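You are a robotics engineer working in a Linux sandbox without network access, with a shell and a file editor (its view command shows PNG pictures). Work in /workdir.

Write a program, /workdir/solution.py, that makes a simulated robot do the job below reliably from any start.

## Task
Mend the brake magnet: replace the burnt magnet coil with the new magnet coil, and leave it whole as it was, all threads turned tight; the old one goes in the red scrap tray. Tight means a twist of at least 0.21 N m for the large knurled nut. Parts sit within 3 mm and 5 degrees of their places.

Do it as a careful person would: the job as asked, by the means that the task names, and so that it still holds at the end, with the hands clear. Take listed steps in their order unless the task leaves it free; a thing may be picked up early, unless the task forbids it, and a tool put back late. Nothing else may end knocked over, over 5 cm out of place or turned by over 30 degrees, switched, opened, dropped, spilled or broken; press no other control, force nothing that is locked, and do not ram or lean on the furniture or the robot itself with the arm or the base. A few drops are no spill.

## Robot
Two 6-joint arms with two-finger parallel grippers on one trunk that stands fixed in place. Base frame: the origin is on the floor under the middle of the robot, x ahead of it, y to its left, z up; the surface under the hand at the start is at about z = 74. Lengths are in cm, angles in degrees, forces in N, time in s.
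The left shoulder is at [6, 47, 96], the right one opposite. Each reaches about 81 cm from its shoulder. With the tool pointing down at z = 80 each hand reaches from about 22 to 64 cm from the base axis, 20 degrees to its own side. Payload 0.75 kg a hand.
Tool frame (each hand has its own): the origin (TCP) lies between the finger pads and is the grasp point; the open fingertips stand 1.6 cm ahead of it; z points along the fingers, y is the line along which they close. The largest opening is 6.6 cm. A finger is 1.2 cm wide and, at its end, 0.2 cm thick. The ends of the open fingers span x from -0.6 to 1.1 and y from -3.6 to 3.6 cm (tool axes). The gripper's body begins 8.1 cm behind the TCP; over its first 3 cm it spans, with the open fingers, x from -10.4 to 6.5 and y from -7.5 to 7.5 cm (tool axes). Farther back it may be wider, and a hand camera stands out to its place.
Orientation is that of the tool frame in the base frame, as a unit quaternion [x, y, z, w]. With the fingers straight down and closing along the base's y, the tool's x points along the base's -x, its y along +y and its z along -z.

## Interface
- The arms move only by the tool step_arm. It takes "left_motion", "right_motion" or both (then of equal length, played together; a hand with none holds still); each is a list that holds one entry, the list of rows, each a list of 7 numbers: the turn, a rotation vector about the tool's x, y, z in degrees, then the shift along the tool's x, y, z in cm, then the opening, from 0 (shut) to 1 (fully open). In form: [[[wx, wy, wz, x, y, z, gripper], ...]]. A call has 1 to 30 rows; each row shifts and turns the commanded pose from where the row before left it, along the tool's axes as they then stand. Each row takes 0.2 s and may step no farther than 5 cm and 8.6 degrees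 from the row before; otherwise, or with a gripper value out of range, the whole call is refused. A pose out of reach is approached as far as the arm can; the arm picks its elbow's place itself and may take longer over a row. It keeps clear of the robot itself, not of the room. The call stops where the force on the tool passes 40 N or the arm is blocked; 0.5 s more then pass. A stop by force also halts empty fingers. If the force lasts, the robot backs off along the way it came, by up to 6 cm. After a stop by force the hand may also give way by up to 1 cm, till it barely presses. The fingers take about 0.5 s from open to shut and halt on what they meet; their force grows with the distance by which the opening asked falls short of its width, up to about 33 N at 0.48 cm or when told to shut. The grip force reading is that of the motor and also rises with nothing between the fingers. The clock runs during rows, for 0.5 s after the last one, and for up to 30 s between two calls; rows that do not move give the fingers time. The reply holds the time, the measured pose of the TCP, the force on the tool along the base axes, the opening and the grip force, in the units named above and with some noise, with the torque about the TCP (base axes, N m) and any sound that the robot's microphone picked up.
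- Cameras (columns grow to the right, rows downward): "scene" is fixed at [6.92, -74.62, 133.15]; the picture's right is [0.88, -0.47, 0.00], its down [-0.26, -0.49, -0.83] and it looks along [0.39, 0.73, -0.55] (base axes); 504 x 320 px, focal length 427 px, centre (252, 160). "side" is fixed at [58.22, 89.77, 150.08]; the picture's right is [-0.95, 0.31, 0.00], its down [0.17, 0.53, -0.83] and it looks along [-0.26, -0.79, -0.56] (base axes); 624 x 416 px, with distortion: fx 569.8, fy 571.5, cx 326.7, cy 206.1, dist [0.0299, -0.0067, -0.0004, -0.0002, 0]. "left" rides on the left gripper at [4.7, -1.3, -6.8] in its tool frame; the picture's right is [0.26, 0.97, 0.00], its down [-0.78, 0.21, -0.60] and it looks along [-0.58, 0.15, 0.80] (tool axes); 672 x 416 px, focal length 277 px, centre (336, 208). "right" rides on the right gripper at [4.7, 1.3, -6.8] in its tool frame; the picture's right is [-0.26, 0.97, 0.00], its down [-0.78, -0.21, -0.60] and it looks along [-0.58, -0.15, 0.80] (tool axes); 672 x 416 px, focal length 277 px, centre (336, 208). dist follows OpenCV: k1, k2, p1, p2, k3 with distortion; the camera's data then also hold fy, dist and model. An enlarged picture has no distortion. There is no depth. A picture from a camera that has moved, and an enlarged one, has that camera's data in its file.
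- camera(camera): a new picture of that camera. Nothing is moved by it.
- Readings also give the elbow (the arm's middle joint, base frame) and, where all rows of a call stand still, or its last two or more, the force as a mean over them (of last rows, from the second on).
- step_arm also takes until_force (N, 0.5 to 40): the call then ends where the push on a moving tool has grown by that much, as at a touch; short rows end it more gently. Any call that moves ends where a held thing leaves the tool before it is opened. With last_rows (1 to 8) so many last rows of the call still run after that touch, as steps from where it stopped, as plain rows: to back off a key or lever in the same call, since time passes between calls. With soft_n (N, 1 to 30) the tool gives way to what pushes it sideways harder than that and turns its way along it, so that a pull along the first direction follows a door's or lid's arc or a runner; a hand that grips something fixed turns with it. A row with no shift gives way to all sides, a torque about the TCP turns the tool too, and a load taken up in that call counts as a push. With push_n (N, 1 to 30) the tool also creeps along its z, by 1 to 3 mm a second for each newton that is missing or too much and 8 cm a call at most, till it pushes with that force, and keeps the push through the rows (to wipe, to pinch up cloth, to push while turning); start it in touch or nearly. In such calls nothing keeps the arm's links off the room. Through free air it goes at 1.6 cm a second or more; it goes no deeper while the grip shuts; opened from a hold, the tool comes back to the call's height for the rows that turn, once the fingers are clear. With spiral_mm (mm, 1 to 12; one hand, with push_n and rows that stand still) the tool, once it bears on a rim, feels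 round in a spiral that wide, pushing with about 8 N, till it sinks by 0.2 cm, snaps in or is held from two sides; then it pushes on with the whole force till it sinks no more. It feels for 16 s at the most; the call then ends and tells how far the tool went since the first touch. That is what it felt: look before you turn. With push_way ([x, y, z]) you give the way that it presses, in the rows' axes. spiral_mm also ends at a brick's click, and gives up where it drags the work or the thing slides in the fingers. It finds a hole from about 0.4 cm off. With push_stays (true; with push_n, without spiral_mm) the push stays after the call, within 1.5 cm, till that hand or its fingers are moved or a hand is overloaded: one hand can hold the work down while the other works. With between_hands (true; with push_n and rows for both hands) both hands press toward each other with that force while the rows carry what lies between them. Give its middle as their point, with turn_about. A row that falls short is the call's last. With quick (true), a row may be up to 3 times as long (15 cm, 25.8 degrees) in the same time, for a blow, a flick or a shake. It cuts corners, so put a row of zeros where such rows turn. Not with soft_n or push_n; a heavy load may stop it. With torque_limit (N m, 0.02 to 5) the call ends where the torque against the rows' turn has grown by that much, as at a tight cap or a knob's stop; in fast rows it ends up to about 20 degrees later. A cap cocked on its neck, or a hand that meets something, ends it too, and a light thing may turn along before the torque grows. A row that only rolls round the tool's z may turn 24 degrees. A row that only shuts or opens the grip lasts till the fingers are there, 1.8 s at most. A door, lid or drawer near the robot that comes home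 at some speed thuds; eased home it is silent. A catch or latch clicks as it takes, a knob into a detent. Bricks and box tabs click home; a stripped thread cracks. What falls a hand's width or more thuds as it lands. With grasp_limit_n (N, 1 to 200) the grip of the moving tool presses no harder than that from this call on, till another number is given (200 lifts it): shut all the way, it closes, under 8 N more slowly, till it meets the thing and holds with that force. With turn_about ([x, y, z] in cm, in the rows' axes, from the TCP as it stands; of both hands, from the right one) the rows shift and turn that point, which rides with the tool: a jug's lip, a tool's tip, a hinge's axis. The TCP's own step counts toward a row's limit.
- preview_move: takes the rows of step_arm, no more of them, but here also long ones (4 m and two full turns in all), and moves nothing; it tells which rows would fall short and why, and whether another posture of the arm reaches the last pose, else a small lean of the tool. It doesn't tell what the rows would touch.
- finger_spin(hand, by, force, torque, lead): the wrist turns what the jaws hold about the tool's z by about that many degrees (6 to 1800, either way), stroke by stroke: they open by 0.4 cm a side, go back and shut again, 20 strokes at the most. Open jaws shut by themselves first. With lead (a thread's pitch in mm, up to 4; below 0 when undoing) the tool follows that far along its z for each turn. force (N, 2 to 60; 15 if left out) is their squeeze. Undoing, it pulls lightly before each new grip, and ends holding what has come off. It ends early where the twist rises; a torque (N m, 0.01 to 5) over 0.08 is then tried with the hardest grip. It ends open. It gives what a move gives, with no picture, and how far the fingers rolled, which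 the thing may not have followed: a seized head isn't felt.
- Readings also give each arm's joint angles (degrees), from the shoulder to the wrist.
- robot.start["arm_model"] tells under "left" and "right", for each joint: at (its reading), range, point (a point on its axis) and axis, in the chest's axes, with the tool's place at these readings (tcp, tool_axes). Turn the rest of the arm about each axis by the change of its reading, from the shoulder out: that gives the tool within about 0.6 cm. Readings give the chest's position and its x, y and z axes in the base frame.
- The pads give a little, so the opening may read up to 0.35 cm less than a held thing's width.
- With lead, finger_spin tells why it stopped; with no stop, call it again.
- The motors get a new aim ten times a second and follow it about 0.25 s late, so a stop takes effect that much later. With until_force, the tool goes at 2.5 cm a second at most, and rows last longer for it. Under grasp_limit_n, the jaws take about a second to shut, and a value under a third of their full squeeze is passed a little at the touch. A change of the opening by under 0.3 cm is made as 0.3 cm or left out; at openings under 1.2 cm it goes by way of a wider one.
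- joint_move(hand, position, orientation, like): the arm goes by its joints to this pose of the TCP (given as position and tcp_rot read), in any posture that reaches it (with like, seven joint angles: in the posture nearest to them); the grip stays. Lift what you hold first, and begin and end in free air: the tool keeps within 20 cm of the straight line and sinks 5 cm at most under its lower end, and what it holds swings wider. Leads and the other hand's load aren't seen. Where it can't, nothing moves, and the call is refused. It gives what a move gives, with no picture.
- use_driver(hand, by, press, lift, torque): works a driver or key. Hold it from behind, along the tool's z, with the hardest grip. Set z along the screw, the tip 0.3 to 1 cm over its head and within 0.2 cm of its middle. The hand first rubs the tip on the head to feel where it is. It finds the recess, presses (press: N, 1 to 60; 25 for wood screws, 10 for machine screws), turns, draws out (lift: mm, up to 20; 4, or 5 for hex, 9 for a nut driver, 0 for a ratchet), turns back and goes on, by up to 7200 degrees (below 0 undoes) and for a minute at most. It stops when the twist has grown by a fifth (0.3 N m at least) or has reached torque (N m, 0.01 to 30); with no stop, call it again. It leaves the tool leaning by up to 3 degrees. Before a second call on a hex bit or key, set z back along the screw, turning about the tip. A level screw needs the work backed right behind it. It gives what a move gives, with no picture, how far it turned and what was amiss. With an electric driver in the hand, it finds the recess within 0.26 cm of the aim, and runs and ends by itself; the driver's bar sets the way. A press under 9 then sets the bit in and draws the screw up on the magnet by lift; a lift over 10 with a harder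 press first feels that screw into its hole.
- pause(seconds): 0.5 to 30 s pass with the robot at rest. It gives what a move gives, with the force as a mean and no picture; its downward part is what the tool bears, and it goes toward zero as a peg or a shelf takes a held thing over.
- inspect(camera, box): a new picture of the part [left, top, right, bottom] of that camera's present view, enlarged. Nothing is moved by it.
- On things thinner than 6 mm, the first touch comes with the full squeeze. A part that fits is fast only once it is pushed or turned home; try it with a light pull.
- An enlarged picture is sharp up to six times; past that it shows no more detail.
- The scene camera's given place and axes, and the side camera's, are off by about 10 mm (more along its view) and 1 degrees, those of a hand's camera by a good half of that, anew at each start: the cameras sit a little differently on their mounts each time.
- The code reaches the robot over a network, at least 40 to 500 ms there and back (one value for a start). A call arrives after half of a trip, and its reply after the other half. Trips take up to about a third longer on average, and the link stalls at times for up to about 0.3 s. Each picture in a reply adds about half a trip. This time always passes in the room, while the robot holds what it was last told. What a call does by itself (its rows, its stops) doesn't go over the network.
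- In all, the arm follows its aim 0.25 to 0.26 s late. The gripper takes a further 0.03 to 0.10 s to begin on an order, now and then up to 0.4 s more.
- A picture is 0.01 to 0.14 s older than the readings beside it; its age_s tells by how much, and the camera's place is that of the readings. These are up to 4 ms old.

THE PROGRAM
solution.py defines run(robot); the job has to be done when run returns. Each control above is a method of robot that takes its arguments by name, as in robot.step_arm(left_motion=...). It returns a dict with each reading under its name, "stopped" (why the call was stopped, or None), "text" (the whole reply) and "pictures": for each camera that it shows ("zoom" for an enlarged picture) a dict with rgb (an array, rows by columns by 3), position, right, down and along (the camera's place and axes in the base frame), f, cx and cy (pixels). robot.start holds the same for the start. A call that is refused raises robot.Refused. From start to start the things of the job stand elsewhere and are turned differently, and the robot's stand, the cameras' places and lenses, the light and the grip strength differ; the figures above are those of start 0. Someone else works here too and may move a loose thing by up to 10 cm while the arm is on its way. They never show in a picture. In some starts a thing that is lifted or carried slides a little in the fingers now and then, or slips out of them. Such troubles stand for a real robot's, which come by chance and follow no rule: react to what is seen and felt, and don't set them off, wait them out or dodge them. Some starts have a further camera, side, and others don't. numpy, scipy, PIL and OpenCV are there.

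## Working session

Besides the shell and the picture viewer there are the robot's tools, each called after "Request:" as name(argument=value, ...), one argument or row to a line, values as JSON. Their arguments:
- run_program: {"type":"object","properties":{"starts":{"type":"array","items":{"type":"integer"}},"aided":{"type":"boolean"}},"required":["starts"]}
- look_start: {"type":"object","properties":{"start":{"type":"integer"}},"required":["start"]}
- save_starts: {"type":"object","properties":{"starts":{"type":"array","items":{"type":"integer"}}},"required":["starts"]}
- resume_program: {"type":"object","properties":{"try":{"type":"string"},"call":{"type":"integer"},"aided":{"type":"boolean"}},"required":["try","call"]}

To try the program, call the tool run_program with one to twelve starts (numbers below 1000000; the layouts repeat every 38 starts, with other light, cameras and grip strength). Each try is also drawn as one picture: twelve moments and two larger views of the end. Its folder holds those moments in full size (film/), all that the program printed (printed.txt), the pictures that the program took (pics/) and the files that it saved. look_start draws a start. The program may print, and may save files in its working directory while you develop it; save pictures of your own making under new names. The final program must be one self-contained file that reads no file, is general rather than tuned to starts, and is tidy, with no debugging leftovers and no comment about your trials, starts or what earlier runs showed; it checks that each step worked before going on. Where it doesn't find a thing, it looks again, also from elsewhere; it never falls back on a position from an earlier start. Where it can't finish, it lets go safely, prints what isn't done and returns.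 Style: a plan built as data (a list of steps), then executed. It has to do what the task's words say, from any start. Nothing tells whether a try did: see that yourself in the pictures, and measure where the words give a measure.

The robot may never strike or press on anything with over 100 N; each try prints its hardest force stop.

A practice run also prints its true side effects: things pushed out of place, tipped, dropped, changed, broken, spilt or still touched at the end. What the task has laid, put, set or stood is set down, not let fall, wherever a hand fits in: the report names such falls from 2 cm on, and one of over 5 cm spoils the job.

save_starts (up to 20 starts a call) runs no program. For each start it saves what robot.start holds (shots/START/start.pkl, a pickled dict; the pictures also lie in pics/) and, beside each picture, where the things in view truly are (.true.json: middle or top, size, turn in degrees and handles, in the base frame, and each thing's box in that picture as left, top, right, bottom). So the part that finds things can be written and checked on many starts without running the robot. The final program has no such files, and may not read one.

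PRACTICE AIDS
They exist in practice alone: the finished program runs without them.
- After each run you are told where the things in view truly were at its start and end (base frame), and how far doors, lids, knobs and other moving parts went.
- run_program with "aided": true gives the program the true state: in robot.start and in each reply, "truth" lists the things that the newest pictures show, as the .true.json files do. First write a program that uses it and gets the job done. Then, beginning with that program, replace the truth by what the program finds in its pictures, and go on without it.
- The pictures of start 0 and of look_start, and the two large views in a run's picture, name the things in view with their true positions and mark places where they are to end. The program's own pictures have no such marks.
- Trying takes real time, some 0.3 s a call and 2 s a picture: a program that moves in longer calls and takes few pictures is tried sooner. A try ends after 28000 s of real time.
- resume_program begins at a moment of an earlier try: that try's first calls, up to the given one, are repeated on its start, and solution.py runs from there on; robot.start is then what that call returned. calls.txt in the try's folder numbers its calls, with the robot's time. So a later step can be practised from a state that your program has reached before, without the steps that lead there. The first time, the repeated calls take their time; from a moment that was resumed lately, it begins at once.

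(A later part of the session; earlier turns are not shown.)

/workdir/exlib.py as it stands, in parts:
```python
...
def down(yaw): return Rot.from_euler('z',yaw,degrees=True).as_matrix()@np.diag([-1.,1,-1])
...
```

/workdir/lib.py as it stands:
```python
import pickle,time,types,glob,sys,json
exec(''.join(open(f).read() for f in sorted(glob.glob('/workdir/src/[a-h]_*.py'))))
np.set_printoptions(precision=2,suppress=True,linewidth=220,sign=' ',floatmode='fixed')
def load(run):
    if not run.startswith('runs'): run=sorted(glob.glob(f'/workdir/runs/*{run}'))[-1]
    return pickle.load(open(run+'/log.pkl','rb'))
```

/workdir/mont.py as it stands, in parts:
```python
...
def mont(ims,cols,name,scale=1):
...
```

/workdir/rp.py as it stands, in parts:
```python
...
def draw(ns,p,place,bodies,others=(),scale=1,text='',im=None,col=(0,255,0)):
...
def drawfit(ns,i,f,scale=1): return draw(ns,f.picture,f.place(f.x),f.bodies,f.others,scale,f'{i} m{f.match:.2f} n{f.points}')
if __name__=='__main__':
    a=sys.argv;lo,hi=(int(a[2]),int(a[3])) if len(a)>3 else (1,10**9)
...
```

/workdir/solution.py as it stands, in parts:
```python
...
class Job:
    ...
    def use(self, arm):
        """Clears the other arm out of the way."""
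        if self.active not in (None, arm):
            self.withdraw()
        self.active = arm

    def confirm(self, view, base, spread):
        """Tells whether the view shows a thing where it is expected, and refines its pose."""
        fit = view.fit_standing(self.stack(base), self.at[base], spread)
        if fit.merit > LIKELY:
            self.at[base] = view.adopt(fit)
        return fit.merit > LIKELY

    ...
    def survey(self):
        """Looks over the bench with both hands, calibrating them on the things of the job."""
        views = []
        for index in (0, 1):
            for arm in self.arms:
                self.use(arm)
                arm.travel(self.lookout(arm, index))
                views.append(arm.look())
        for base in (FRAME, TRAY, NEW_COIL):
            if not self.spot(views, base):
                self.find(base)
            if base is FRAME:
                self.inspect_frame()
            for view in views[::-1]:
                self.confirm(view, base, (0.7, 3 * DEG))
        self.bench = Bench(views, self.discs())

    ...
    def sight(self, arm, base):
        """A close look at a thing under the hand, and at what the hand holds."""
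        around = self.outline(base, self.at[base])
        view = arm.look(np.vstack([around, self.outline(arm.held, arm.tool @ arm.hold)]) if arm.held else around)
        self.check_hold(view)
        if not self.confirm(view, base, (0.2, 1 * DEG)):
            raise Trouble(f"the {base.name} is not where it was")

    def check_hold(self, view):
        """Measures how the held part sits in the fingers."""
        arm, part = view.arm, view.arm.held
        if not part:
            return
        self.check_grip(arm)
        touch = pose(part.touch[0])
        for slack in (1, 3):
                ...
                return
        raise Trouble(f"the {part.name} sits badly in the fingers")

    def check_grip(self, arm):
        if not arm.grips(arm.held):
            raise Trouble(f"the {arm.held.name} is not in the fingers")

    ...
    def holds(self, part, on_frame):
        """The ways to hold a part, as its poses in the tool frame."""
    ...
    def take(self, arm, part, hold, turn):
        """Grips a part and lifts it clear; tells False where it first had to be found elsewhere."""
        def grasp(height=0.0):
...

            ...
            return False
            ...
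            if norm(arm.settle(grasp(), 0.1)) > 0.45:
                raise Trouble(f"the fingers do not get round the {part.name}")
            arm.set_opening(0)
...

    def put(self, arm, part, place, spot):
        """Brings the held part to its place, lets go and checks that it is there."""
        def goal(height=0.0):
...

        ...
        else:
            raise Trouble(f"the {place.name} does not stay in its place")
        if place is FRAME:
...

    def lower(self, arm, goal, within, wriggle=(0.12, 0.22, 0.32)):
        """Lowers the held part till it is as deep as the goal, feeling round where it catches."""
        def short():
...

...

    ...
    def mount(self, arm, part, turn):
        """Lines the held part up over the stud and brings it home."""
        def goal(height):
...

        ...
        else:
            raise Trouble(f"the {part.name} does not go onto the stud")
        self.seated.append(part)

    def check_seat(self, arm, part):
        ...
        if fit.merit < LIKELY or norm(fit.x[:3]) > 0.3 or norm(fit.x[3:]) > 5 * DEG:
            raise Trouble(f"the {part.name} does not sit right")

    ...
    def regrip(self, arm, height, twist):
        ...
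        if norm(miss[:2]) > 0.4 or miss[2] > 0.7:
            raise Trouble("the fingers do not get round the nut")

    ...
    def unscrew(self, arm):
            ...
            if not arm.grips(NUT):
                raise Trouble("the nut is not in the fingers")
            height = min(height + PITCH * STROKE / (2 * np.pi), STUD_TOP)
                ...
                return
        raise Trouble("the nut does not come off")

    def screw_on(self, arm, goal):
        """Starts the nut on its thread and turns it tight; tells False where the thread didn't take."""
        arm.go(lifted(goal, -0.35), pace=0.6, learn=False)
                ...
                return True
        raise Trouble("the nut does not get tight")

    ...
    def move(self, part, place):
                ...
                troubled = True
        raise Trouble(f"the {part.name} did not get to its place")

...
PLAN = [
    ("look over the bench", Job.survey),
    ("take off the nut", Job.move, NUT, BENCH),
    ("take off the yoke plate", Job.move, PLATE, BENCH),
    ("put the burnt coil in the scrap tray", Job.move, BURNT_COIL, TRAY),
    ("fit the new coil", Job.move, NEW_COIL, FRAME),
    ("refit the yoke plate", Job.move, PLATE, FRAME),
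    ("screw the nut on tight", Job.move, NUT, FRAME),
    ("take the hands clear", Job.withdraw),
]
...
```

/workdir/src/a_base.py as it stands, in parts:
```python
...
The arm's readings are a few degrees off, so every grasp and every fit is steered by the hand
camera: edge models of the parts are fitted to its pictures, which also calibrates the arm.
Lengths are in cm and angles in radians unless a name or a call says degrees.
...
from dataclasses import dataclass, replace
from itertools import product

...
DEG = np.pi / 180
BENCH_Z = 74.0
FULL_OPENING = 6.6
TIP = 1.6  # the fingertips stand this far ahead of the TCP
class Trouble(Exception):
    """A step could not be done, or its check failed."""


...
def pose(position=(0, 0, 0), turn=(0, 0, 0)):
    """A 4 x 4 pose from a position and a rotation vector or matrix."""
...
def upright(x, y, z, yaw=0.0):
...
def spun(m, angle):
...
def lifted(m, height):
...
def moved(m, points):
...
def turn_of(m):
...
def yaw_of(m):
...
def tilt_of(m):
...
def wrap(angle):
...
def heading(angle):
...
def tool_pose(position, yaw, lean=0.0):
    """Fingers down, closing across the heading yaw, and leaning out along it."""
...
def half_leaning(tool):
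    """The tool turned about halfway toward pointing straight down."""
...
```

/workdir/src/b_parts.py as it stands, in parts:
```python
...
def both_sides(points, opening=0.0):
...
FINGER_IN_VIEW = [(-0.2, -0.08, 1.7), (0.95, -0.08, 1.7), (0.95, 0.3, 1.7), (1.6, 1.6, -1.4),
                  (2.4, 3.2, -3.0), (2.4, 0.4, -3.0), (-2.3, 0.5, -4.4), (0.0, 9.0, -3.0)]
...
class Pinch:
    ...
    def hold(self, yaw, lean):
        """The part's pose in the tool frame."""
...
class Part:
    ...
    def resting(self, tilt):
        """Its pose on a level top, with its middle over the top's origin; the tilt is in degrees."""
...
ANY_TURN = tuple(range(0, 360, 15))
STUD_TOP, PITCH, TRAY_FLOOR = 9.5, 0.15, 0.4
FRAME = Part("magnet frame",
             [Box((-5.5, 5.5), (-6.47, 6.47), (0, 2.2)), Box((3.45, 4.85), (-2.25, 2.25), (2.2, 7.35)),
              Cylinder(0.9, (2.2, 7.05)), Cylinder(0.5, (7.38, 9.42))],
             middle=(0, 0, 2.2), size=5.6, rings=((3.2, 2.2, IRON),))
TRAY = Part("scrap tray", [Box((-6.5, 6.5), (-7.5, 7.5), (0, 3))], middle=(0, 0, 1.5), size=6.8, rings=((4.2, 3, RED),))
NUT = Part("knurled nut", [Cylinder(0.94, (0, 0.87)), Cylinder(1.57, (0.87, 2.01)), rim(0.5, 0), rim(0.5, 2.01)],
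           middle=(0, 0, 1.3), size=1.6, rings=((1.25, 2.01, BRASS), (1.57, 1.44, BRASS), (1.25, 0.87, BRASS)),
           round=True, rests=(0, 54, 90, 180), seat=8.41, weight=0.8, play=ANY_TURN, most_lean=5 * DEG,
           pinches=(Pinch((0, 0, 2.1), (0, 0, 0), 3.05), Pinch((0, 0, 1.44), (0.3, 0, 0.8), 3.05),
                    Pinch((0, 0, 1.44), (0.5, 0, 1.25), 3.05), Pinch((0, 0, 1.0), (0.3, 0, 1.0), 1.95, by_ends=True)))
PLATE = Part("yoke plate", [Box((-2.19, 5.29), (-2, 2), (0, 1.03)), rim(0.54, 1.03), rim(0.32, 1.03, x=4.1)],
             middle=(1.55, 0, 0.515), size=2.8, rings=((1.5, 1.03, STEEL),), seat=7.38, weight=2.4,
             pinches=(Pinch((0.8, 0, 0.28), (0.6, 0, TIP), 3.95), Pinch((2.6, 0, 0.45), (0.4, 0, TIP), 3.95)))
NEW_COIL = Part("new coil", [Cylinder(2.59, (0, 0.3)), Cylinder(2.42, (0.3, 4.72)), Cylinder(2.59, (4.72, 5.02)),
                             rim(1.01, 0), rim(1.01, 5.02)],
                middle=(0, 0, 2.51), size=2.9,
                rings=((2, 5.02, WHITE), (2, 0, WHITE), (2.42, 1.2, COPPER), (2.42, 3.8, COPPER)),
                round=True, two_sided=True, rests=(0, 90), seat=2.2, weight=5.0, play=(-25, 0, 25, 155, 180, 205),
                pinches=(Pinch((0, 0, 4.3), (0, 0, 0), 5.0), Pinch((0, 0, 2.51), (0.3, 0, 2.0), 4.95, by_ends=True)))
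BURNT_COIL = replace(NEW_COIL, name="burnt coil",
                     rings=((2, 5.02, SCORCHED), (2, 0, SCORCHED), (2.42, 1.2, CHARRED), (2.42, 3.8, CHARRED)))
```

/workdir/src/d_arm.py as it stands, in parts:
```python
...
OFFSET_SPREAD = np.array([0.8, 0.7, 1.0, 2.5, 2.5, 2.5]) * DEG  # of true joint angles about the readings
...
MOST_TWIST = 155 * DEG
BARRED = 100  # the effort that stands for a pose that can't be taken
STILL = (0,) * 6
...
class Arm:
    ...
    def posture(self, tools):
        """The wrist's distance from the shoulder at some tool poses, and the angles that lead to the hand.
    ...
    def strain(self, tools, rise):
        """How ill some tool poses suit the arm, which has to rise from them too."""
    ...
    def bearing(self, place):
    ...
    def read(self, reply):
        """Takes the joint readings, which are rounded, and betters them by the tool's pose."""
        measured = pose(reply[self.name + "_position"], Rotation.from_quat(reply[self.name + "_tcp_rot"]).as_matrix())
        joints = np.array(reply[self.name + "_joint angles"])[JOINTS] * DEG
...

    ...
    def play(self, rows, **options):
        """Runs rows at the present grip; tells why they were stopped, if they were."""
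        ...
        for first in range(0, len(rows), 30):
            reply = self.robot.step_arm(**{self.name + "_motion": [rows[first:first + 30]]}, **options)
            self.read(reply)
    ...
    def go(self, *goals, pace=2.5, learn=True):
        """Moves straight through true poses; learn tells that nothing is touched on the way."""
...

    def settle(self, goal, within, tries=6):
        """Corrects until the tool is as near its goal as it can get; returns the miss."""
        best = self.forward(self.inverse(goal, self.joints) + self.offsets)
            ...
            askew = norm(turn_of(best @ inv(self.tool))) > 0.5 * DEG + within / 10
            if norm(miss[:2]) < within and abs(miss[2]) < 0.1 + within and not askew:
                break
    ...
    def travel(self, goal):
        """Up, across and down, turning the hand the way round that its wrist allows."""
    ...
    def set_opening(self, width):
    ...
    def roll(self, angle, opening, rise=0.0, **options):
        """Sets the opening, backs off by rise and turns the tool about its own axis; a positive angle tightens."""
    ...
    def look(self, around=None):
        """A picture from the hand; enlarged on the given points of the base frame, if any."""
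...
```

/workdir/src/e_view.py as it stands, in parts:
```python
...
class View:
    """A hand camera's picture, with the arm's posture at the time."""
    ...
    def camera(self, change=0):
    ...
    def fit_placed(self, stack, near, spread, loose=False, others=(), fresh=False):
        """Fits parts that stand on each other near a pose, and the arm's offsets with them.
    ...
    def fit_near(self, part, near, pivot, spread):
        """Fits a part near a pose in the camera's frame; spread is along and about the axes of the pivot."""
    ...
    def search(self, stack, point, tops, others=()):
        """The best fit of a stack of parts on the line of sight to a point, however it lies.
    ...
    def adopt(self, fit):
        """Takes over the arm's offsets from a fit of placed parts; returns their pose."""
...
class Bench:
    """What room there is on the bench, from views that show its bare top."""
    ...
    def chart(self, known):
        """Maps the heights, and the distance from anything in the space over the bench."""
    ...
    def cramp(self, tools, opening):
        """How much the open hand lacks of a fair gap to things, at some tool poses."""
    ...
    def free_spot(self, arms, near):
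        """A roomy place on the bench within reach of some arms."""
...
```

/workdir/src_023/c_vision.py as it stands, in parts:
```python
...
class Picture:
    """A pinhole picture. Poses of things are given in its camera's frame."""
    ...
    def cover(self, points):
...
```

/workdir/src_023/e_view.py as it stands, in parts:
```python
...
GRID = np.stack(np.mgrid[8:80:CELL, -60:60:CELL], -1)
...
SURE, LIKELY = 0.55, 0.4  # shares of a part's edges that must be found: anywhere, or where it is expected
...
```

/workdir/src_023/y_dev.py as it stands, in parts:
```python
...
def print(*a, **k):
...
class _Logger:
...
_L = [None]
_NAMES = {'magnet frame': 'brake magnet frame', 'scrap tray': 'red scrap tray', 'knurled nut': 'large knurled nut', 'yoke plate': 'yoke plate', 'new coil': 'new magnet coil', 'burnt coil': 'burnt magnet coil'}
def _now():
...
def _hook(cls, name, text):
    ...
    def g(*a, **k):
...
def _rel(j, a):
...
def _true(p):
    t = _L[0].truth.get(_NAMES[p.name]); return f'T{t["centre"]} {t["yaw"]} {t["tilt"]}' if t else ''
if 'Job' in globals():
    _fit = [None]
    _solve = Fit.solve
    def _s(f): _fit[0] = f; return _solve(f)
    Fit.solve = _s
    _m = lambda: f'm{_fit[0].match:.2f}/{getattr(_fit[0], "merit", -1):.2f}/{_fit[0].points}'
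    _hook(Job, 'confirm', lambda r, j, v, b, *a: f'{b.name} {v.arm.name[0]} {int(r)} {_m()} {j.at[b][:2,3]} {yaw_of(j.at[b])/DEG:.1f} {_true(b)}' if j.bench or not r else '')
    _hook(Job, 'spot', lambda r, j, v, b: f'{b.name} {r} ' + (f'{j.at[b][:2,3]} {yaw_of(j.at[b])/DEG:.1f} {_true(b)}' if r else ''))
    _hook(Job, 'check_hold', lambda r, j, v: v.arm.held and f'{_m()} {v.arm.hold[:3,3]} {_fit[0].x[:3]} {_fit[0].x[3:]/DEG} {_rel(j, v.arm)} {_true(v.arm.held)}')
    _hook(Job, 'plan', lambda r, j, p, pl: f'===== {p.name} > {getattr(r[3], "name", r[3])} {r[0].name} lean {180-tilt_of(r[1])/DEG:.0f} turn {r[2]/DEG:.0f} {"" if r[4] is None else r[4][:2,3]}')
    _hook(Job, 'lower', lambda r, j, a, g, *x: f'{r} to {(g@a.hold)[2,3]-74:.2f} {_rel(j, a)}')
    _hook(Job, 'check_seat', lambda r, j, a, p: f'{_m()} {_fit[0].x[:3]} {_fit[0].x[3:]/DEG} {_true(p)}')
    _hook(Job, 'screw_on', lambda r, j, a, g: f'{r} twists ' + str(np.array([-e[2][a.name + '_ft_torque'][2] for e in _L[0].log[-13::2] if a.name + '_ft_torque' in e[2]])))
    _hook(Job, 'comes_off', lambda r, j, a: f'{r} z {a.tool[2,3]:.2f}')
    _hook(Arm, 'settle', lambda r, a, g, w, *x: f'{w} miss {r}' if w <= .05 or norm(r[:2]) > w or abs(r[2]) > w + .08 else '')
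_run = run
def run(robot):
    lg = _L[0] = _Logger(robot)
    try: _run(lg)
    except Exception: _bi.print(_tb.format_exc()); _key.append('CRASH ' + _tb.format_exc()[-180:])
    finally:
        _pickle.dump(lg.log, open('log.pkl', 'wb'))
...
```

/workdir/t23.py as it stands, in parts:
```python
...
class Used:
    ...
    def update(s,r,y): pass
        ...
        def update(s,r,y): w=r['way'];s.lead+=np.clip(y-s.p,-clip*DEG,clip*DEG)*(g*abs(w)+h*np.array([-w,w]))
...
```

```bash
cd /workdir && cat > src/f_job.py <<'E'
# ---------------------------------------------------------------- what is where

BENCH = "bench"
LOOKOUTS = [(27, 34, 106, 0), (32, 9, 108, 3), (38, 22, 107, 8), (21, 10, 104, 0), (42, 2, 108, 0), (36, 40, 106, 5)]
ON_BENCH, ANYWHERE = [(0, False)], [(0, False), (1.5, True), (7.5, True)]


class Scene:
    """Keeps track of the things, by looking with the hands."""

    def __init__(self, robot):
        self.arms = []
        self.arms += [Arm(robot, name, self.arms) for name in ("left", "right")]
        self.arms.sort(key=lambda arm: arm.side * arm.tool[1, 3])
        self.active = self.bench = None
        self.seated = {part: part.seat for part in (BURNT_COIL, PLATE, NUT)}  # heights on the stud, from below
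        self.at = {}  # poses of the other things
        self.strays = {}  # parts that don't stand on the bench, and whether their height is uncertain

    def base_of(self, part):
        return FRAME if part in self.seated else part

    def stack(self, base):
        return [(base, 0.0)] + (list(self.seated.items()) if base is FRAME else [])

    def pose_of(self, part):
        return lifted(self.at[FRAME], self.seated[part]) if part in self.seated else self.at[part]

    def known(self, *without):
        return [(part, lifted(at, height)) for base, at in self.at.items() for part, height in self.stack(base)
                if part not in without]

    def in_front(self, thing):
        """The things that may hide some of a thing."""
        return [] if thing is FRAME else self.known(thing, TRAY)

    def forget(self, part):
        for table in (self.seated, self.at, self.strays):
            table.pop(part, None)

    def lookout(self, arm, index):
        x, y, z, lean = LOOKOUTS[index]
        return tool_pose((x, y * arm.side, z), 0, lean * DEG)

    def use(self, arm):
        """Clears the other arm out of the way."""
        if self.active not in (None, arm):
            self.withdraw()
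        self.active = arm

    def withdraw(self):
        rest = self.lookout(self.active, 0)
        if norm(self.active.tool[:3, 3] - rest[:3, 3]) > 4:
            self.active.travel(rest)

    def confirm(self, view, thing, spread):
        """Tells whether the view shows a thing where it is expected, and refines its pose."""
        fit = view.fit_placed(self.stack(thing), self.at[thing], spread, self.strays.get(thing, False),
                              self.in_front(thing))
        if fit.merit > LIKELY:
            self.at[thing] = view.adopt(fit)
        return fit.merit > LIKELY

    def spot(self, view, thing, point, tops):
        """Tells whether the view shows a thing in line with a point, and notes how it lies."""
        fit = view.search(self.stack(thing), point, tops, self.in_front(thing))
        twins = [at for part, at in self.known(thing) if part.shapes is thing.shapes]
        if fit.merit < SURE or any(norm(moved(at - fit.pose, thing.middle)) < 3 for at in twins):
            return False
        self.forget(thing)
        self.at[thing] = view.adopt(fit)
        if fit.loose or tilt_of(fit.pose) > DEG:
            on_frame = inv(self.at[FRAME]) @ fit.pose
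            askew = max(tilt_of(on_frame), 0 if thing.round else abs(yaw_of(on_frame)))
            if norm(on_frame[:2, 3]) < 0.45 and askew < 8 * DEG:
                self.forget(thing)
                self.seated[thing] = np.clip(on_frame[2, 3], thing.seat, STUD_TOP)
            else:
                self.strays[thing] = fit.loose
        return True

    def spot_in(self, views, thing):
        leads = [(*lead, view) for view in views for lead in view.leads(*self.stack(thing)[-1])]
        return any(self.spot(view, thing, point, ON_BENCH)
                   for _, point, view in sorted(leads, key=lambda lead: -lead[0])[:3])

    def vantages(self, near):
        """Where to look from: three sides of a place, then all over the bench."""
        arm = self.active
        for turn in (0, 100 * DEG, -100 * DEG):
            yaw = arm.bearing(near) + turn
            yield arm, tool_pose((*(near - 4 * heading(yaw)), BENCH_Z + 21), yaw)
        for arm in sorted(self.arms, key=lambda other: other is not arm):
            for index in range(len(LOOKOUTS)):
                yield arm, self.lookout(arm, index)

    def find(self, thing, near):
        """Looks for a thing from one place after another, and closely at whatever might be it."""
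        top, lift = self.stack(thing)[-1]
        weight = np.interp(norm(GRID - near, axis=-1), (10, 30), (1, 0.5))
        if self.bench:
            weight[self.bench.clutter > 0] *= 0.3
        for arm, tool in self.vantages(near):
            self.use(arm)
            arm.travel(tool)
            points = [point for _, point in arm.look().leads(top, lift, weight)]
            if FRAME in self.at and thing is not TRAY:
                points.insert(1, moved(self.at[FRAME], np.add(top.middle, (0, 0, top.seat))))
            for point in points:
                view = arm.look(point + (thing.size + 2) * np.r_[np.eye(3), -np.eye(3)])
                if self.spot(view, thing, point, ANYWHERE if thing.pinches else ON_BENCH):
                    return
        raise Missing(f"the {thing.name} is nowhere to be seen")

    def survey(self):
        """Looks over the bench with both hands, calibrating them on the things of the job."""
        views = []
        for index, arm in product((0, 1), self.arms):
            self.use(arm)
            arm.travel(self.lookout(arm, index))
            views.append(arm.look())
        for view in views:
            self.spot_in([view], FRAME)
        near = (self.at[FRAME] if FRAME in self.at else self.active.tool)[:2, 3]
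        self.use(min(self.arms, key=lambda arm: norm(arm.shoulder[:2] - near)))
        for thing in (FRAME, TRAY, NEW_COIL):
            if thing is FRAME or not self.spot_in(views, thing):
                self.find(thing, near)
            for view in views[::-1]:
                self.confirm(view, thing, (0.7, 3 * DEG))
        self.bench = Bench(views, self.known())

    def approach(self, arm, thing, tool):
        """Backs off from a tool pose at a thing and looks; tells whether it is still there, else finds it anew."""
        self.use(arm)
        arm.travel(half_leaning(tool) @ pose((1.5, 0, min(-4, tool[2, 3] - BENCH_Z - 15))))
        view = arm.look()
        self.check_hold(view)
        if self.confirm(view, thing, (0.8, 3 * DEG)):
            return True
        arm.offsets_covariance = arm.offsets_covariance + np.diag(OFFSET_SPREAD ** 2)
        self.find(thing, self.at[thing][:2, 3])
        return False

    def sight(self, arm, thing):
        """A close look at a thing under the hand, and at what the hand holds."""
        around = [thing.points(self.at[thing])] + ([arm.held.points(arm.tool @ arm.hold)] if arm.held else [])
        view = arm.look(np.vstack(around))
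        self.check_hold(view)
        if not self.confirm(view, thing, (0.2, 1.5 * DEG)):
            raise Trouble(f"the {thing.name} is not where it was")
        return view

    def check_hold(self, view):
        """Measures how the held part sits in the fingers, in which it may have slid or swung."""
        arm, part = view.arm, view.arm.held
        if not part:
            return
        self.check_grip(arm)
        pad = pose(arm.pinch.pad)
        pivot, spread = inv(arm.mount) @ pad, np.array([0.2, 0.05, 0.2, 0.6 * DEG, 2.5 * DEG, 0.6 * DEG])
        fits = [view.fit_near(part, pivot @ pose(turn=(0, swing * DEG, 0)) @ inv(pad) @ arm.hold, pivot, slack * spread)
                for slack, swing in ((1, 0), (3, 0), (3, -20), (3, 20), (3, -40), (3, 40))]
        fit = max(fits, key=lambda fit: fit.merit + 0.07 * (fit is fits[0]))
        if fit.merit < LIKELY:
            raise Trouble(f"the {part.name} sits badly in the fingers")
        arm.hold, view.hiding = arm.mount @ fit.pose, [(part.shapes, fit.pose)]

    def check_grip(self, arm):
        if not arm.loaded:
            raise Trouble(f"the {arm.held.name} is not in the fingers")

    def check_seat(self, arm, part):
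        view = self.sight(arm, FRAME)
        near = inv(view.camera()) @ self.pose_of(part)
        fit = view.fit_near(part, near, near, [0.08, 0.08, 0.4, 3 * DEG, 3 * DEG, 2 * DEG])
        if fit.merit < LIKELY or norm(fit.x[:3]) > 0.3 or norm(fit.x[3:]) > 5 * DEG:
            raise Trouble(f"the {part.name} does not sit right")


E
cat > src/g_plan.py <<'E'
# ---------------------------------------------------------------- planning a move

DETOUR = 12  # the effort that a stop on the bench is worth
TILT_EFFORTS = {0: 0, 12: 5, 24: 10, 78: 42, 90: 40, 102: 42}  # of leaving a part to right itself, or on its side


@dataclass
class Leg:
    """One carry of a part by one arm."""
    arm: Arm
    part: Part
    pinch: Pinch
    hold: np.ndarray  # the part's pose in the tool frame
    turn: np.ndarray  # a turn of the part that leaves it as it is, and from which that hold counts
    place: object
    spot: np.ndarray = None  # a pose on the bench, if that is the place


def spins(degrees):
    return np.array([upright(0, 0, 0, angle * DEG) for angle in degrees])


class Planner:
    """Chooses arms, grips and places for a part, by the effort that they take."""

    def __init__(self, scene, part):
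        self.scene, self.part = scene, part
        self.source = FRAME if part in scene.seated else BENCH
        scene.bench.chart(scene.known(part))

    def grips(self, at_frame):
        """The ways to grip the part: (pinch, hold)."""
        part = self.part
        if at_frame:
            pinches, leans = part.pinches[:1], np.arange(0, 0.6 * part.most_lean, 7 * DEG)
        else:
            pinches, leans = part.pinches, np.arange(-180, 180, 7.5) * DEG
        return [(pinch, pinch.hold(yaw, lean)) for pinch in pinches
                for yaw in ([0] if part.round and not pinch.by_ends else [0, np.pi])
                for lean in ([0] if pinch.by_ends else leans)]

    def efforts(self, arm, pinch, hold, poses, place):
        tools = poses @ inv(hold)
        if place is FRAME:
            return arm.strain(tools, STUD_TOP + 0.4 - self.part.seat)
        one_finger_low = np.maximum(abs(tools[:, 2, 1]) - 0.15, 0)
        return (arm.strain(tools, 3) + self.scene.bench.cramp(tools, pinch.opening) + 100 * one_finger_low
                + self.part.pinches.index(pinch))

    def taking(self, arm, pinch, hold):
        """The least effort to take the part with a grip, and the turn that gives it."""
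        part = self.part
        turns = spins(ANY_TURN if part.round and self.source is BENCH else part.play)
        if part.two_sided and part in self.scene.strays:
            turns = np.r_[turns, pose(np.multiply(part.middle, 2), (np.pi, 0, 0)) @ turns]
        efforts = self.efforts(arm, pinch, hold, self.scene.pose_of(part) @ turns, self.source)
        return efforts.min(), turns[efforts.argmin()]

    def putting(self, arm, pinch, hold, place, spot=None):
        """The least effort to put the part in a place with a grip, and its pose there."""
        part, extra = self.part, 0
        if place is FRAME:
            poses = lifted(self.scene.at[FRAME], part.seat) @ spins(part.play)
        elif place is TRAY:
            poses = lifted(self.scene.at[TRAY], TRAY_FLOOR) @ spins(ANY_TURN)
        else:
            tilts = {side * tilt for tilt in TILT_EFFORTS for side in (-1, 1) if tilt < 45 or 90 in part.rests}
            poses = np.concatenate([spot @ spins(ANY_TURN) @ part.resting(tilt) for tilt in tilts])
            extra = np.repeat([TILT_EFFORTS[abs(tilt)] for tilt in tilts], len(ANY_TURN))
        efforts = self.efforts(arm, pinch, hold, poses, place) + extra
        return efforts.min(), poses[efforts.argmin()]

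    def next_leg(self, place):
        """Straight to the place where that is easy enough, else to a spot that suits both ends of the way."""
        def table(effort, *arguments):
            return np.array([[effort(arm, *grip, *arguments)[0] for grip in grips] for arm in arms])

        def leg(efforts, *destination):
            row, column = np.unravel_index(efforts.argmin(), efforts.shape)
            if efforts.min() > 1.5 * BARRED:
                raise Trouble(f"no hand gets at the {self.part.name}")
            arm, grip = arms[row], grips[column]
            return Leg(arm, self.part, *grip, self.taking(arm, *grip)[1], *destination)

        arms, stray = self.scene.arms, self.part in self.scene.strays
        users = set()
        if place is not BENCH:
            grips = self.grips(FRAME in (self.source, place))
            takes, puts = table(self.taking), table(self.putting, place)
            least_take = takes.min() if self.source is FRAME else min(takes.min(), DETOUR)
            if not stray and (takes + puts).min() < least_take + puts.min() + DETOUR:
                return leg(takes + puts, place)
            users.add(arms[puts.min(1).argmin()])
        grips = self.grips(self.source is FRAME)
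        takes = table(self.taking)
        users.add(arms[takes.min(1).argmin()])
        grips, takes = list(compress(grips, takes.min(0) < takes.min() + 60)), takes[:, takes.min(0) < takes.min() + 60]
        spot = self.scene.bench.free_spot(users, self.scene.at[FRAME][:2, 3])
        return leg(takes + table(self.putting, BENCH, spot), BENCH, spot)


E
cat > src/h_work.py <<'E'
# ---------------------------------------------------------------- the work

STROKE = 2 * MOST_TWIST
STROKE_RISE = PITCH * STROKE / (2 * np.pi)
TIGHT = 0.36  # N m; well over what is asked, as the reading holds some friction


class Job(Scene):
    def move(self, part, place):
        """Brings a part to a place, leg by leg, and starts again from where it is after any trouble."""
        troubled = False
        for _ in range(14):
            try:
                if troubled:
                    self.recover(part)
                troubled = False
                leg = Planner(self, part).next_leg(place)
                if self.take(leg):
                    self.put(leg.arm, leg.place, leg.spot)
                    if leg.place is place and part not in self.strays:
                        return
            except Trouble as trouble:
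                print(f"Trying again: {trouble}")
                troubled = True
        raise Trouble(f"the {part.name} did not get to its place")

    def recover(self, part):
        """Gets the hands empty, and finds the part anew unless it was set down for that."""
        near = self.active.tool[:2, 3]
        if self.let_go():
            return
        frame = self.at[FRAME][:2, 3]
        if norm(near - frame) < 12:
            self.approach(self.active, FRAME, tool_pose((*frame, BENCH_Z + 14), self.active.bearing(frame)))
        self.forget(part)
        self.find(part, near)

    def let_go(self):
        """Sets down what a hand holds, else opens it; tells whether something was set down."""
        arm = next((arm for arm in self.arms if arm.held), self.active)
        self.use(arm)
        if not arm.loaded:
            self.release(arm)
            return False
        self.bench.chart(self.known())
        self.put(arm, BENCH, self.bench.free_spot([arm], arm.tool[:2, 3]))
        return True

    # ------------------------------------------------------------ taking and putting

    def take(self, leg):
        """Grips a part and lifts it clear; tells False where it first had to be found elsewhere."""
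        def grasp(height=0.0):
            return lifted(self.pose_of(part) @ leg.turn, height) @ inv(leg.hold)

        arm, part, base = leg.arm, leg.part, self.base_of(leg.part)
        if not self.approach(arm, base, grasp()):
            return False
        clear = max(3, part.points(self.pose_of(part))[:, 2].max() + 0.7 - moved(grasp(), (0, 0, TIP))[2])
        arm.grip = leg.pinch.opening / FULL_OPENING
        arm.go(grasp(clear))
        self.sight(arm, base)
        arm.settle(grasp(clear), 0.25)
        if base is FRAME and part is NUT:
            self.unscrew(arm)
        elif norm(arm.settle(grasp(), 0.1)) > 0.5:
            raise Trouble(f"the fingers do not get round the {part.name}")
        else:
            arm.set_opening(0)
        if not arm.grips(leg.pinch):
            raise Trouble(f"the fingers missed the {part.name}")
        arm.held, arm.pinch, arm.hold = part, leg.pinch, leg.hold
        start, rise = arm.tool, 2
        if base is FRAME or part in self.strays:
            rise = max(1, BENCH_Z + STUD_TOP + 1.2 - part.points(start @ leg.hold)[:, 2].min())
        self.forget(part)
        arm.go(*(lifted(start, height) for height in np.linspace(0.3, rise, 4)), pace=1, learn=False)
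        arm.settle(lifted(start, rise), 0.5, tries=2)
        self.check_grip(arm)
        return True

    def put(self, arm, place, spot):
        """Brings the held part to its place, lets go and checks that it is there."""
        def aim():
            effort, at = planner.putting(arm, arm.pinch, arm.hold, place, spot)
            if effort > BARRED and place is not BENCH:
                raise Trouble(f"the {part.name} can't be brought to the {place.name} as it is held")
            return at

        part, planner = arm.held, Planner(self, arm.held)
        rise = STUD_TOP - part.seat if place is FRAME else 0
        if place is not BENCH and not any(self.approach(arm, place, lifted(aim(), rise) @ inv(arm.hold))
                                          for _ in range(3)):
            raise Trouble(f"the {place.name} does not stay in its place")
        if place is FRAME:
            self.mount(arm, part, yaw_of(aim()) - yaw_of(self.at[FRAME]))
        else:
            self.set_down(arm, part, aim)

    def set_down(self, arm, part, aim):
        """Leaves the held part on a level top, at the pose that aim gives for the present hold."""
        for _ in range(2):
            at, before = aim(), arm.hold
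            arm.travel(lifted(at, 3.5) @ inv(before))
            with suppress(Trouble):
                self.check_hold(arm.look(part.points(arm.tool @ before)))
            self.check_grip(arm)
            if norm(turn_of(arm.hold @ inv(before))) < 10 * DEG:
                break
        arm.settle(lifted(at, 0.8) @ inv(arm.hold), 0.3, tries=3)
        if not self.lower(arm, at @ inv(arm.hold), 0.3, wriggle=()) and self.shortfall(arm, at) > 1:
            self.bench.clutter[norm(GRID - at[:2, 3], axis=-1) < 3] = self.shortfall(arm, at)
        left = arm.tool @ arm.hold
        self.release(arm)
        if tilt_of(at) > DEG:
            self.find(part, at[:2, 3])
        else:
            self.at[part] = upright(*left[:2, 3], at[2, 3], yaw_of(left))
            self.sight(arm, part)

    def mount(self, arm, part, turn):
        """Lines the held part up over the stud and brings it home."""
        def goal(height):
            off_axis = norm(moved(arm.hold, part.middle)[:2]) if part is NUT else 0
            if np.pi - tilt_of(arm.hold) > part.most_lean or off_axis > 0.45:
                raise Trouble(f"the {part.name} sits askew in the fingers")
            return lifted(spun(self.at[FRAME], turn), height) @ inv(arm.hold)

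        arm.travel(goal(STUD_TOP + 1.2))
        if part is NUT:
            back = MOST_TWIST + arm.twist
            arm.roll(-back, 0)
            turn += back
        depths = np.linspace(STUD_TOP - 0.35, part.seat, 3 if part is PLATE else 5)
        for _ in range(4):
            arm.settle(goal(STUD_TOP + 0.8), 0.2)
            self.sight(arm, FRAME)
            arm.settle(goal(STUD_TOP + 0.25), 0.05)
            if (self.screw_on(arm, goal(STUD_TOP)) if part is NUT
                    else all(self.lower(arm, goal(depth), 0.18) for depth in depths)):
                break
            arm.go(lifted(arm.tool, 0.5), goal(STUD_TOP + 0.8), pace=1, learn=False)
        else:
            raise Trouble(f"the {part.name} does not go onto the stud")
        self.seated[part] = part.seat
        self.release(arm)
        self.check_seat(arm, part)

    def shortfall(self, arm, at):
        """How far the held part is above a pose."""
        return (arm.tool @ arm.hold)[2, 3] - at[2, 3]

    def lower(self, arm, goal, within, wriggle=(0.12, 0.22, 0.32)):
        """Lowers the held part till it is as deep as the goal, feeling round where it catches."""
        def short():
            return self.shortfall(arm, goal @ arm.hold) > within

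        arm.go(lifted(goal, -0.2), pace=0.6, learn=False)
        if short():
            arm.go(lifted(goal, -0.45), learn=False)
        for radius in wriggle:
            if short():
                at = lifted(goal, -0.4 - radius) @ arm.hold
                arm.go(*(pose((*radius * heading(angle), 0)) @ spun(at, 10 * DEG * radius * np.sin(1.5 * angle))
                         @ inv(arm.hold) for angle in np.arange(16) * np.pi / 4), lifted(goal, -0.3), learn=False)
        self.check_grip(arm)
        return not short()

    def release(self, arm):
        arm.held = None
        arm.set_opening(arm.opening + 1.7)
        arm.go(lifted(arm.tool, 2.5), lifted(arm.tool, 5.5), pace=1.5)

    # ------------------------------------------------------------ the thread

    def regrip(self, arm, twist):
        """Opens, rolls to a twist and centres on the nut, keeping the fingertips well over the plate."""
        pinch = NUT.pinches[0]
        arm.roll(twist - arm.twist, pinch.width + 1.3, rise=0.8)
        position = moved(self.at[FRAME], np.add(pinch.point, (0, 0, max(self.seated[NUT], NUT.seat + 0.35))))
        miss = arm.settle(tool_pose(position, yaw_of(arm.tool) + np.pi), 0.15, slack=0.2)
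        if norm(miss[:2]) > 0.45 or miss[2] > 0.7:
            raise Trouble("the fingers do not get round the nut")

    def comes_off(self, arm):
        """Pulls on the nut till it either follows or resists."""
        start = arm.tool
        for pull in (0.7, 1.3, 1.9, 2.5):
            arm.go(lifted(start, pull), learn=False)
            rise = arm.tool[2, 3] - start[2, 3]
            if rise > 0.6:
                return True
            if rise < 0.25 and arm.pull > 13:
                break
        arm.go(start, learn=False)
        return False

    def unscrew(self, arm):
        for _ in range(16):
            self.regrip(arm, MOST_TWIST)
            arm.roll(-STROKE, 0)
            if not arm.grips(NUT.pinches[0]):
                raise Trouble("the nut is not in the fingers")
            self.seated[NUT] = min(self.seated[NUT] + STROKE_RISE, STUD_TOP)
            if self.seated[NUT] > STUD_TOP - 0.25 and self.comes_off(arm):
                return
        raise Trouble("the nut does not come off")

    def screw_on(self, arm, goal):
        """Starts the nut on its thread and turns it tight; tells False where the thread didn't take."""
        arm.go(lifted(goal, -0.35), pace=0.6, learn=False)
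        arm.roll(STROKE, 0)
        self.check_grip(arm)
        if self.comes_off(arm):
            arm.roll(-STROKE, 0)
            return False
        arm.held, self.seated[NUT] = None, STUD_TOP - 0.15
        for _ in range(16):
            self.seated[NUT] = max(self.seated[NUT] - STROKE_RISE, NUT.seat)
            self.regrip(arm, -MOST_TWIST)
            if arm.roll(STROKE - 60 * DEG * (self.seated[NUT] < NUT.seat + 0.1), 0, torque_limit=0.16):
                break
            if not arm.grips(NUT.pinches[0]):
                raise Trouble("the nut is not in the fingers")
        for _ in range(12):
            if arm.twist > MOST_TWIST:
                self.regrip(arm, 0)
            arm.roll(5 * DEG, 0)
            arm.play([STILL] * 4)
            if arm.torque > TIGHT:
                return True
        raise Trouble("the nut does not get tight")


PLAN = [
    ("look over the bench", Job.survey),
    ("take off the nut", Job.move, NUT, BENCH),
    ("take off the yoke plate", Job.move, PLATE, BENCH),
    ("put the burnt coil in the scrap tray", Job.move, BURNT_COIL, TRAY),
    ("fit the new coil", Job.move, NEW_COIL, FRAME),
    ("refit the yoke plate", Job.move, PLATE, FRAME),
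    ("screw the nut on tight", Job.move, NUT, FRAME),
    ("take the hands clear", Job.withdraw),
]


def run(robot):
    job = Job(robot)
    for index, (title, action, *arguments) in enumerate(PLAN):
        try:
            action(job, *arguments)
        except (Trouble, Missing, robot.Refused) as reason:
            print(f"Stopped: {reason}. Not done: " + "; ".join(step[0] for step in PLAN[index:]))
            for last_act in (job.let_go, job.withdraw):
                with suppress(Trouble, Missing, robot.Refused):
                    last_act()
            return
        print("Done:", title)
E
git mv src/f_job.py src/f_scene.py 2>/dev/null || mv src/f_job.py src/f_scene.py
python3 - <<'E'
p='/workdir/src/a_base.py';s=open(p).read()
s=s.replace("from itertools import product","from itertools import compress, product")
s=s.replace('''    """A step could not be done, or its check failed."""
''','''    """A step could not be done, or its check failed; it is worth another try."""


class Missing(Exception):
    """A thing could not be found from anywhere."""
''')
open(p,'w').write(s)
p='/workdir/src/d_arm.py';s=open(p).read()
s=s.replace('''    def settle(self, goal, within, tries=6):
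        """Corrects until the tool is as near its goal as it can get; returns the miss."""''','''    def settle(self, goal, within, slack=0.1, tries=6):
        """Corrects until the tool is near its goal, with some more slack in height; returns the miss."""''')
s=s.replace("abs(miss[2]) < 0.1 + within","abs(miss[2]) < within + slack")
open(p,'w').write(s)
p='/workdir/src/y_dev.py';s=open(p).read()
a=s.index("if 'Job' in globals():");b=s.index("_run = run")
s=s[:a]+'''if 'Job' in globals():
    _fit = [None]
    _j = View.judged
    def _s(v, f, p): _fit[0] = f; return _j(v, f, p)
    View.judged = _s
    _se = View.search
    def _s2(v, *a): _fit[0] = f = _se(v, *a); return f
    View.search = _s2
    _m = lambda: f'm{_fit[0].match:.2f}/{_fit[0].merit:.2f}/{_fit[0].points}'
    _ps = lambda j, b: f'{moved(j.pose_of(b), b.middle if b is not FRAME else (0,0,0))} y{yaw_of(j.pose_of(b))/DEG:.1f} t{tilt_of(j.pose_of(b))/DEG:.0f}' + (f' STRAY {j.strays[b]}' if b in j.strays else f' SEATED {j.seated[b]:.2f}' if b in j.seated else '')
    _hook(Scene, 'confirm', lambda r, j, v, b, *a: f'{b.name} {v.arm.name[0]} {int(r)} {_m()} {_ps(j, b)} {_true(b)}' if j.bench or (not r and _fit[0].points > 60) else '')
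    _hook(Scene, 'spot', lambda r, j, v, b, p, t: f'{b.name} {v.arm.name[0]} {r} {_m()} ' + (f'{_ps(j, b)} {_true(b)}' if r else f'at {p} {_true(b)}'))
    _lean = lambda h: np.arctan2(h[0, 2], -h[2, 2]) / DEG
    _hook(Scene, 'check_hold', lambda r, j, v: v.arm.held and f'{v.arm.hold[:3,3]} lean {_lean(v.arm.hold):.1f} {_rel(j, v.arm)} {_true(v.arm.held)}')
    _hook(Planner, 'next_leg', lambda r, j, pl: f'===== {r.part.name} > {getattr(r.place, "name", r.place)} {r.arm.name} pinch {r.part.pinches.index(r.pinch)} lean {_lean(r.hold):.0f} turn {yaw_of(r.turn)/DEG:.0f} efforts {j.taking(r.arm, r.pinch, r.hold)[0]:.1f} {j.putting(r.arm, r.pinch, r.hold, r.place, r.spot)[0]:.1f} tilt {tilt_of(j.putting(r.arm, r.pinch, r.hold, r.place, r.spot)[1])/DEG:.0f} {"" if r.spot is None else r.spot[:2,3]}')
    _hook(Job, 'lower', lambda r, j, a, g, *x: f'{r} to {(g@a.hold)[2,3]-74:.2f} {_rel(j, a)}')
    _hook(Scene, 'check_seat', lambda r, j, a, p: f'{_m()} {_fit[0].x[:3]} {_fit[0].x[3:]/DEG} {_true(p)}')
    _hook(Job, 'screw_on', lambda r, j, a, g: f'{r} twists ' + str(np.array([-e[2][a.name + '_ft_torque'][2] for e in _L[0].log[-13::2] if a.name + '_ft_torque' in e[2]])))
    _hook(Job, 'comes_off', lambda r, j, a: f'{r} z {a.tool[2,3]:.2f}')
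    _hook(Arm, 'settle', lambda r, a, g, w, *x: f'{w} miss {r}' if w <= .05 or norm(r[:2]) > w or abs(r[2]) > w + .15 else '')
'''+s[b:]
open(p,'w').write(s)
E
./build.sh dev && awk 'length>120{print FILENAME": "FNR": "length}' src/[a-h]_*.py; wc -l src/*
```

```text
src/c_vision.py: 129: 122
   92 src/a_base.py
  177 src/b_parts.py
  155 src/c_vision.py
  269 src/d_arm.py
  180 src/e_view.py
  180 src/f_scene.py
  101 src/g_plan.py
  258 src/h_work.py
   84 src/y_dev.py
 1496 total
```

```bash
cd /workdir && cat > t30.py <<'E'
# offline survey + plan check on logged runs
from lib import *
from rp import draw, mont
from multiprocessing import Pool
cv2.setNumThreads(1)
NAMES={FRAME:'brake magnet frame',TRAY:'red scrap tray',NEW_COIL:'new magnet coil',NUT:'large knurled nut',PLATE:'yoke plate',BURNT_COIL:'burnt magnet coil'}
def view_of(arm,r):
    arm.read(r);d=r['pictures'].get(arm.name) or r['pictures']['zoom'];p=Picture(d)
    for f in both_sides(FINGER_IN_VIEW,arm.opening): p.cover(moved(inv(arm.mount),f))
    return View(arm,p)
def survey(run,n=4):
    log=load(run);j=Job(types.SimpleNamespace(start=log[0][2]));A={a.name:a for a in j.arms};T={};views=[];out=[]
    T.update({t['name']:t for t in log[0][2].get('truth',[])})
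    for name,k,r in log[1:]:
        if name=='step_arm':
            for a in j.arms: a.read(r)
        if name=='camera' and k['camera'] in A:
            views.append(view_of(A[k['camera']],r) if k['camera']+'_position' in r else None);T.update({t['name']:t for t in r.get('truth',[])})
            if len(views)==n: break
    t0=time.time()
    err=lambda th:(j.at[th][:2,3]-T[NAMES[th]]['centre'][:2]).round(1).tolist()
    out.append(''.join(v.arm.name[0].upper() if j.spot_in([v],FRAME) else '-' for v in views))
    for th in (FRAME,TRAY,NEW_COIL):
        if th is not FRAME and not j.spot_in(views,th): out.append('MISSING '+th.name);continue
        c=''.join('x' if j.confirm(v,th,(.7,3*DEG)) else '-' for v in views[::-1])
        out.append(f'{c} {err(th)}'+(f' yaw {wrap(yaw_of(j.at[th])-(T[NAMES[th]]["yaw"]+90)*DEG)/DEG:.0f}' if th is FRAME else ''))
    j.bench=Bench(views,j.known())
    return j,views,T,f'{run} {time.time()-t0:.0f}s '+' | '.join(out)
def one(run):
    j,views,T,txt=survey(run);t0=time.time()
    for part,place in ((NUT,BENCH),(PLATE,BENCH),(BURNT_COIL,TRAY),(NEW_COIL,FRAME),(PLATE,FRAME),(NUT,FRAME)):
        for _ in range(4):
            p=Planner(j,part);l=p.next_leg(place);e,at=p.putting(l.arm,l.pinch,l.hold,l.place,l.spot)
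            txt+=f'\n   {part.name[:7]} {l.arm.name[0]} p{part.pinches.index(l.pinch)} L{np.arctan2(l.hold[0,2],-l.hold[2,2])/DEG:.0f} e{p.taking(l.arm,l.pinch,l.hold)[0]:.0f}+{e:.0f}'+(f' {l.spot[:2,3]} t{tilt_of(at)/DEG:.0f}' if l.spot is not None else '')
            j.forget(part)
            if l.place is FRAME: j.seated[part]=part.seat
            else: j.at[part]=upright(*at[:2,3],74+.4*(l.place is TRAY),yaw_of(at))
            if l.place is place: break
        if part is BURNT_COIL: j.bench.chart(j.known());H=j.bench.heights.copy()
    im=cv2.applyColorMap(np.clip(H*20+40*(j.bench.inset>0),0,255).astype(np.uint8)[::-1,::-1],cv2.COLORMAP_TURBO)[...,::-1].copy()
    im=cv2.resize(im,None,fx=2,fy=2,interpolation=0);cv2.putText(im,run,(4,20),0,.6,(255,255,255),1)
    return txt.replace('\n  ',';')+f' {time.time()-t0:.0f}s',im
if __name__=='__main__':
    runs=sys.argv[1:] or ['017_start3','018_start0','018_start9','018_start35']+[f'023_start{s}' for s in (6,11,17,18,25,34)]
    with Pool(2) as p: out=p.map(one,runs)
    for t,_ in out: print(t)
    mont([im for _,im in out],3,'v/a.png',1)
E
time python3 t30.py
```

```text
multiprocessing.pool.RemoteTraceback: 
"""
Traceback (most recent call last):
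  File "/workdir/t30.py", line 30, in one
    j,views,T,txt=survey(run);t0=time.time()
                  ~~~~~~^^^^^
  File "/workdir/t30.py", line 22, in survey
    out.append(''.join(v.arm.name[0].upper() if j.spot_in([v],FRAME) else '-' for v in views))
               ~~~~~~~^^^^^^^^^^^^^^^^^^^^^^^^^^^^^^^^^^^^^^^^^^^^^^^^^^^^^^^^^^^^^^^^^^^^^^^
  File "/workdir/t30.py", line 22, in <genexpr>
    out.append(''.join(v.arm.name[0].upper() if j.spot_in([v],FRAME) else '-' for v in views))
                                                ~~~~~~~~~^^^^^^^^^^^
  File "<string>", line 956, in spot_in
AttributeError: 'NoneType' object has no attribute 'leads'
"""

The above exception was the direct cause of the following exception:

Traceback (most recent call last):
  File "/workdir/t30.py", line 45, in <module>
    with Pool(2) as p: out=p.map(one,runs)
                           ~~~~~^^^^^^^^^^
AttributeError: 'NoneType' object has no attribute 'leads'

real	0m11.765s
user	0m20.105s
sys	0m1.454s
```

```bash
cd /workdir && sed -i "s/    arm.read(r);d=r/    d=r/; s/views.append(view_of(A\[k\['camera'\]\],r) if k\['camera'\]+'_position' in r else None)/views.append(view_of(A[k['camera']],r))/" t30.py && time python3 t30.py
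```

```text
multiprocessing.pool.RemoteTraceback: 
"""
Traceback (most recent call last):
  File "/workdir/t30.py", line 33, in one
    p=Planner(j,part);l=p.next_leg(place);e,at=p.putting(l.arm,l.pinch,l.hold,l.place,l.spot)
                        ~~~~~~~~~~^^^^^^^
  File "<string>", line 1152, in next_leg
  File "<string>", line 1134, in leg
lib.Trouble: no hand gets at the knurled nut
"""

The above exception was the direct cause of the following exception:

Traceback (most recent call last):
  File "/workdir/t30.py", line 45, in <module>
    with Pool(2) as p: out=p.map(one,runs)
                           ~~~~~^^^^^^^^^^
lib.Trouble: no hand gets at the knurled nut

real	4m14.701s
user	7m25.752s
sys	0m4.866s
```

```bash
cd /workdir && cat > t31.py <<'E'
from t30 import *
import cProfile,pstats
pr=cProfile.Profile();pr.enable()
j,views,T,txt=survey(sys.argv[1]);print(txt)
p=Planner(j,NUT);g=p.grips(True)
for a in j.arms:
    print(a.name,p.taking(a,*g[0])[0],a.posture(a.tool)[0],a.posture(a.tool)[1]/DEG,a.joints/DEG)
l=p.next_leg(BENCH)
l=Planner(j,NEW_COIL).next_leg(TRAY)
pr.disable();pstats.Stats(pr).sort_stats('cumtime').print_stats(22)
E
python3 t31.py 023_start6 2>&1 | cut -c1-150 | tail -42
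```

```text
023_start6 71s -RLR | xxx- [-0.0, -0.3] yaw 0 | xx-x [-0.3, -0.2] | x-x- [28.2, -8.3]
left 389.24839503693863 39.144406831973996 [-30.75  -1.48  -3.75  92.19 -30.89] [ 31.78 -21.86 111.90   0.12  89.53  31.74]
right 0.07704066398832124 55.897126995050414 [ 55.98 -11.72  -4.29 100.50  54.39] [ 56.52  21.47  57.35  -2.53 100.21  56.01]
Traceback (most recent call last):
  File "/workdir/t31.py", line 9, in <module>
    l=Planner(j,NEW_COIL).next_leg(TRAY)
  File "<string>", line 1152, in next_leg
  File "<string>", line 1134, in leg
lib.Trouble: no hand gets at the new coil
```

```bash
cd /workdir && cat > t31.py <<'E'
from t30 import *
import cProfile,pstats
pr=cProfile.Profile();pr.enable()
best=[]
s0=View.search
def s1(v,st,p,*a):
    t=time.time();f=s0(v,st,p,*a);print(st[0][0].name,v.arm.name,p,f'{f.match:.2f} {f.merit:.2f} {f.points} {time.time()-t:.1f}s',f.pose[:3,3],tilt_of(f.pose)/DEG);best.append(f);return f
View.search=s1
j,views,T,txt=survey(sys.argv[1]);print(txt)
pr.disable();pstats.Stats(pr).sort_stats('tottime').print_stats(9)
for v in views: print(v.arm.name,[(round(float(s),2),p.tolist()) for s,p in v.leads(NEW_COIL,0)])
f=best[-1];mont([draw(globals(),f.picture,f.place(f.x),f.bodies,f.others)]+[v.picture.rgb for v in views[1::2]],2,'v/a.png',1)
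E
python3 t31.py 023_start6 2>&1 | cut -c1-170 | grep -v '^$' | tail -42
```

```text
magnet frame right [ 37.00 -17.50  83.71] 0.78 0.78 594 8.4s [ 37.82 -18.76  74.00] 0.0
magnet frame left [ 40.00 -18.00  83.71] 0.65 0.65 653 8.0s [ 36.60 -19.17  74.00] 0.0
magnet frame right [ 38.50 -19.00  83.71] 0.76 0.76 828 8.3s [ 38.11 -18.70  74.00] 0.0
scrap tray left [ 43.00  20.00  75.50] 0.53 0.53 413 5.4s [ 43.20  22.29  74.00] 0.0
scrap tray right [ 44.50  21.50  75.50] 0.68 0.68 327 4.8s [ 44.87  22.08  74.00] 0.0
new coil left [ 60.00  14.50  76.51] 0.41 0.41 166 5.0s [ 58.68  11.39  76.59] 90.0
new coil right [ 70.00 -11.50  76.51] 0.46 0.46 242 4.5s [ 71.23 -17.95  76.59] 90.0
new coil right [ 79.50 -22.50  76.51] 0.56 0.56 121 4.5s [ 82.17 -19.15  76.59] 90.0
023_start6 54s -RLR | xxx- [-0.0, -0.3] yaw 0 | xx-x [-0.3, -0.2] | x-x- [28.2, -8.3]
         11149575 function calls (11125790 primitive calls) in 57.055 seconds
   Ordered by: internal time
   List reduced from 469 to 9 due to restriction <9>
   ncalls  tottime  percall  cumtime  percall filename:lineno(function)
    55638    6.833    0.000   18.403    0.000 <string>:497(chain)
      129    4.733    0.037   11.719    0.091 <string>:382(guesses)
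   373000    4.505    0.000    4.505    0.000 {Rodrigues}
   386283    3.444    0.000    3.627    0.000 <string>:59(moved)
    91550    3.082    0.000    3.082    0.000 {method 'reduce' of 'numpy.ufunc' objects}
     1500    1.903    0.001    3.442    0.002 <string>:317(nearest_edges)
left [(0.74, [60.0, 14.5, 76.51]), (0.62, [73.5, 8.5, 76.51]), (0.35, [29.0, 56.5, 76.51])]
right [(0.65, [79.5, -22.0, 76.51]), (0.61, [73.0, -24.0, 76.51]), (0.47, [22.5, -49.5, 76.51])]
left [(0.66, [59.5, 13.5, 76.51]), (0.65, [59.0, -2.0, 76.51]), (0.55, [79.5, -15.5, 76.51])]
right [(0.72, [71.0, -11.0, 76.51]), (0.65, [60.5, -4.0, 76.51]), (0.63, [60.5, -10.0, 76.51])]
```

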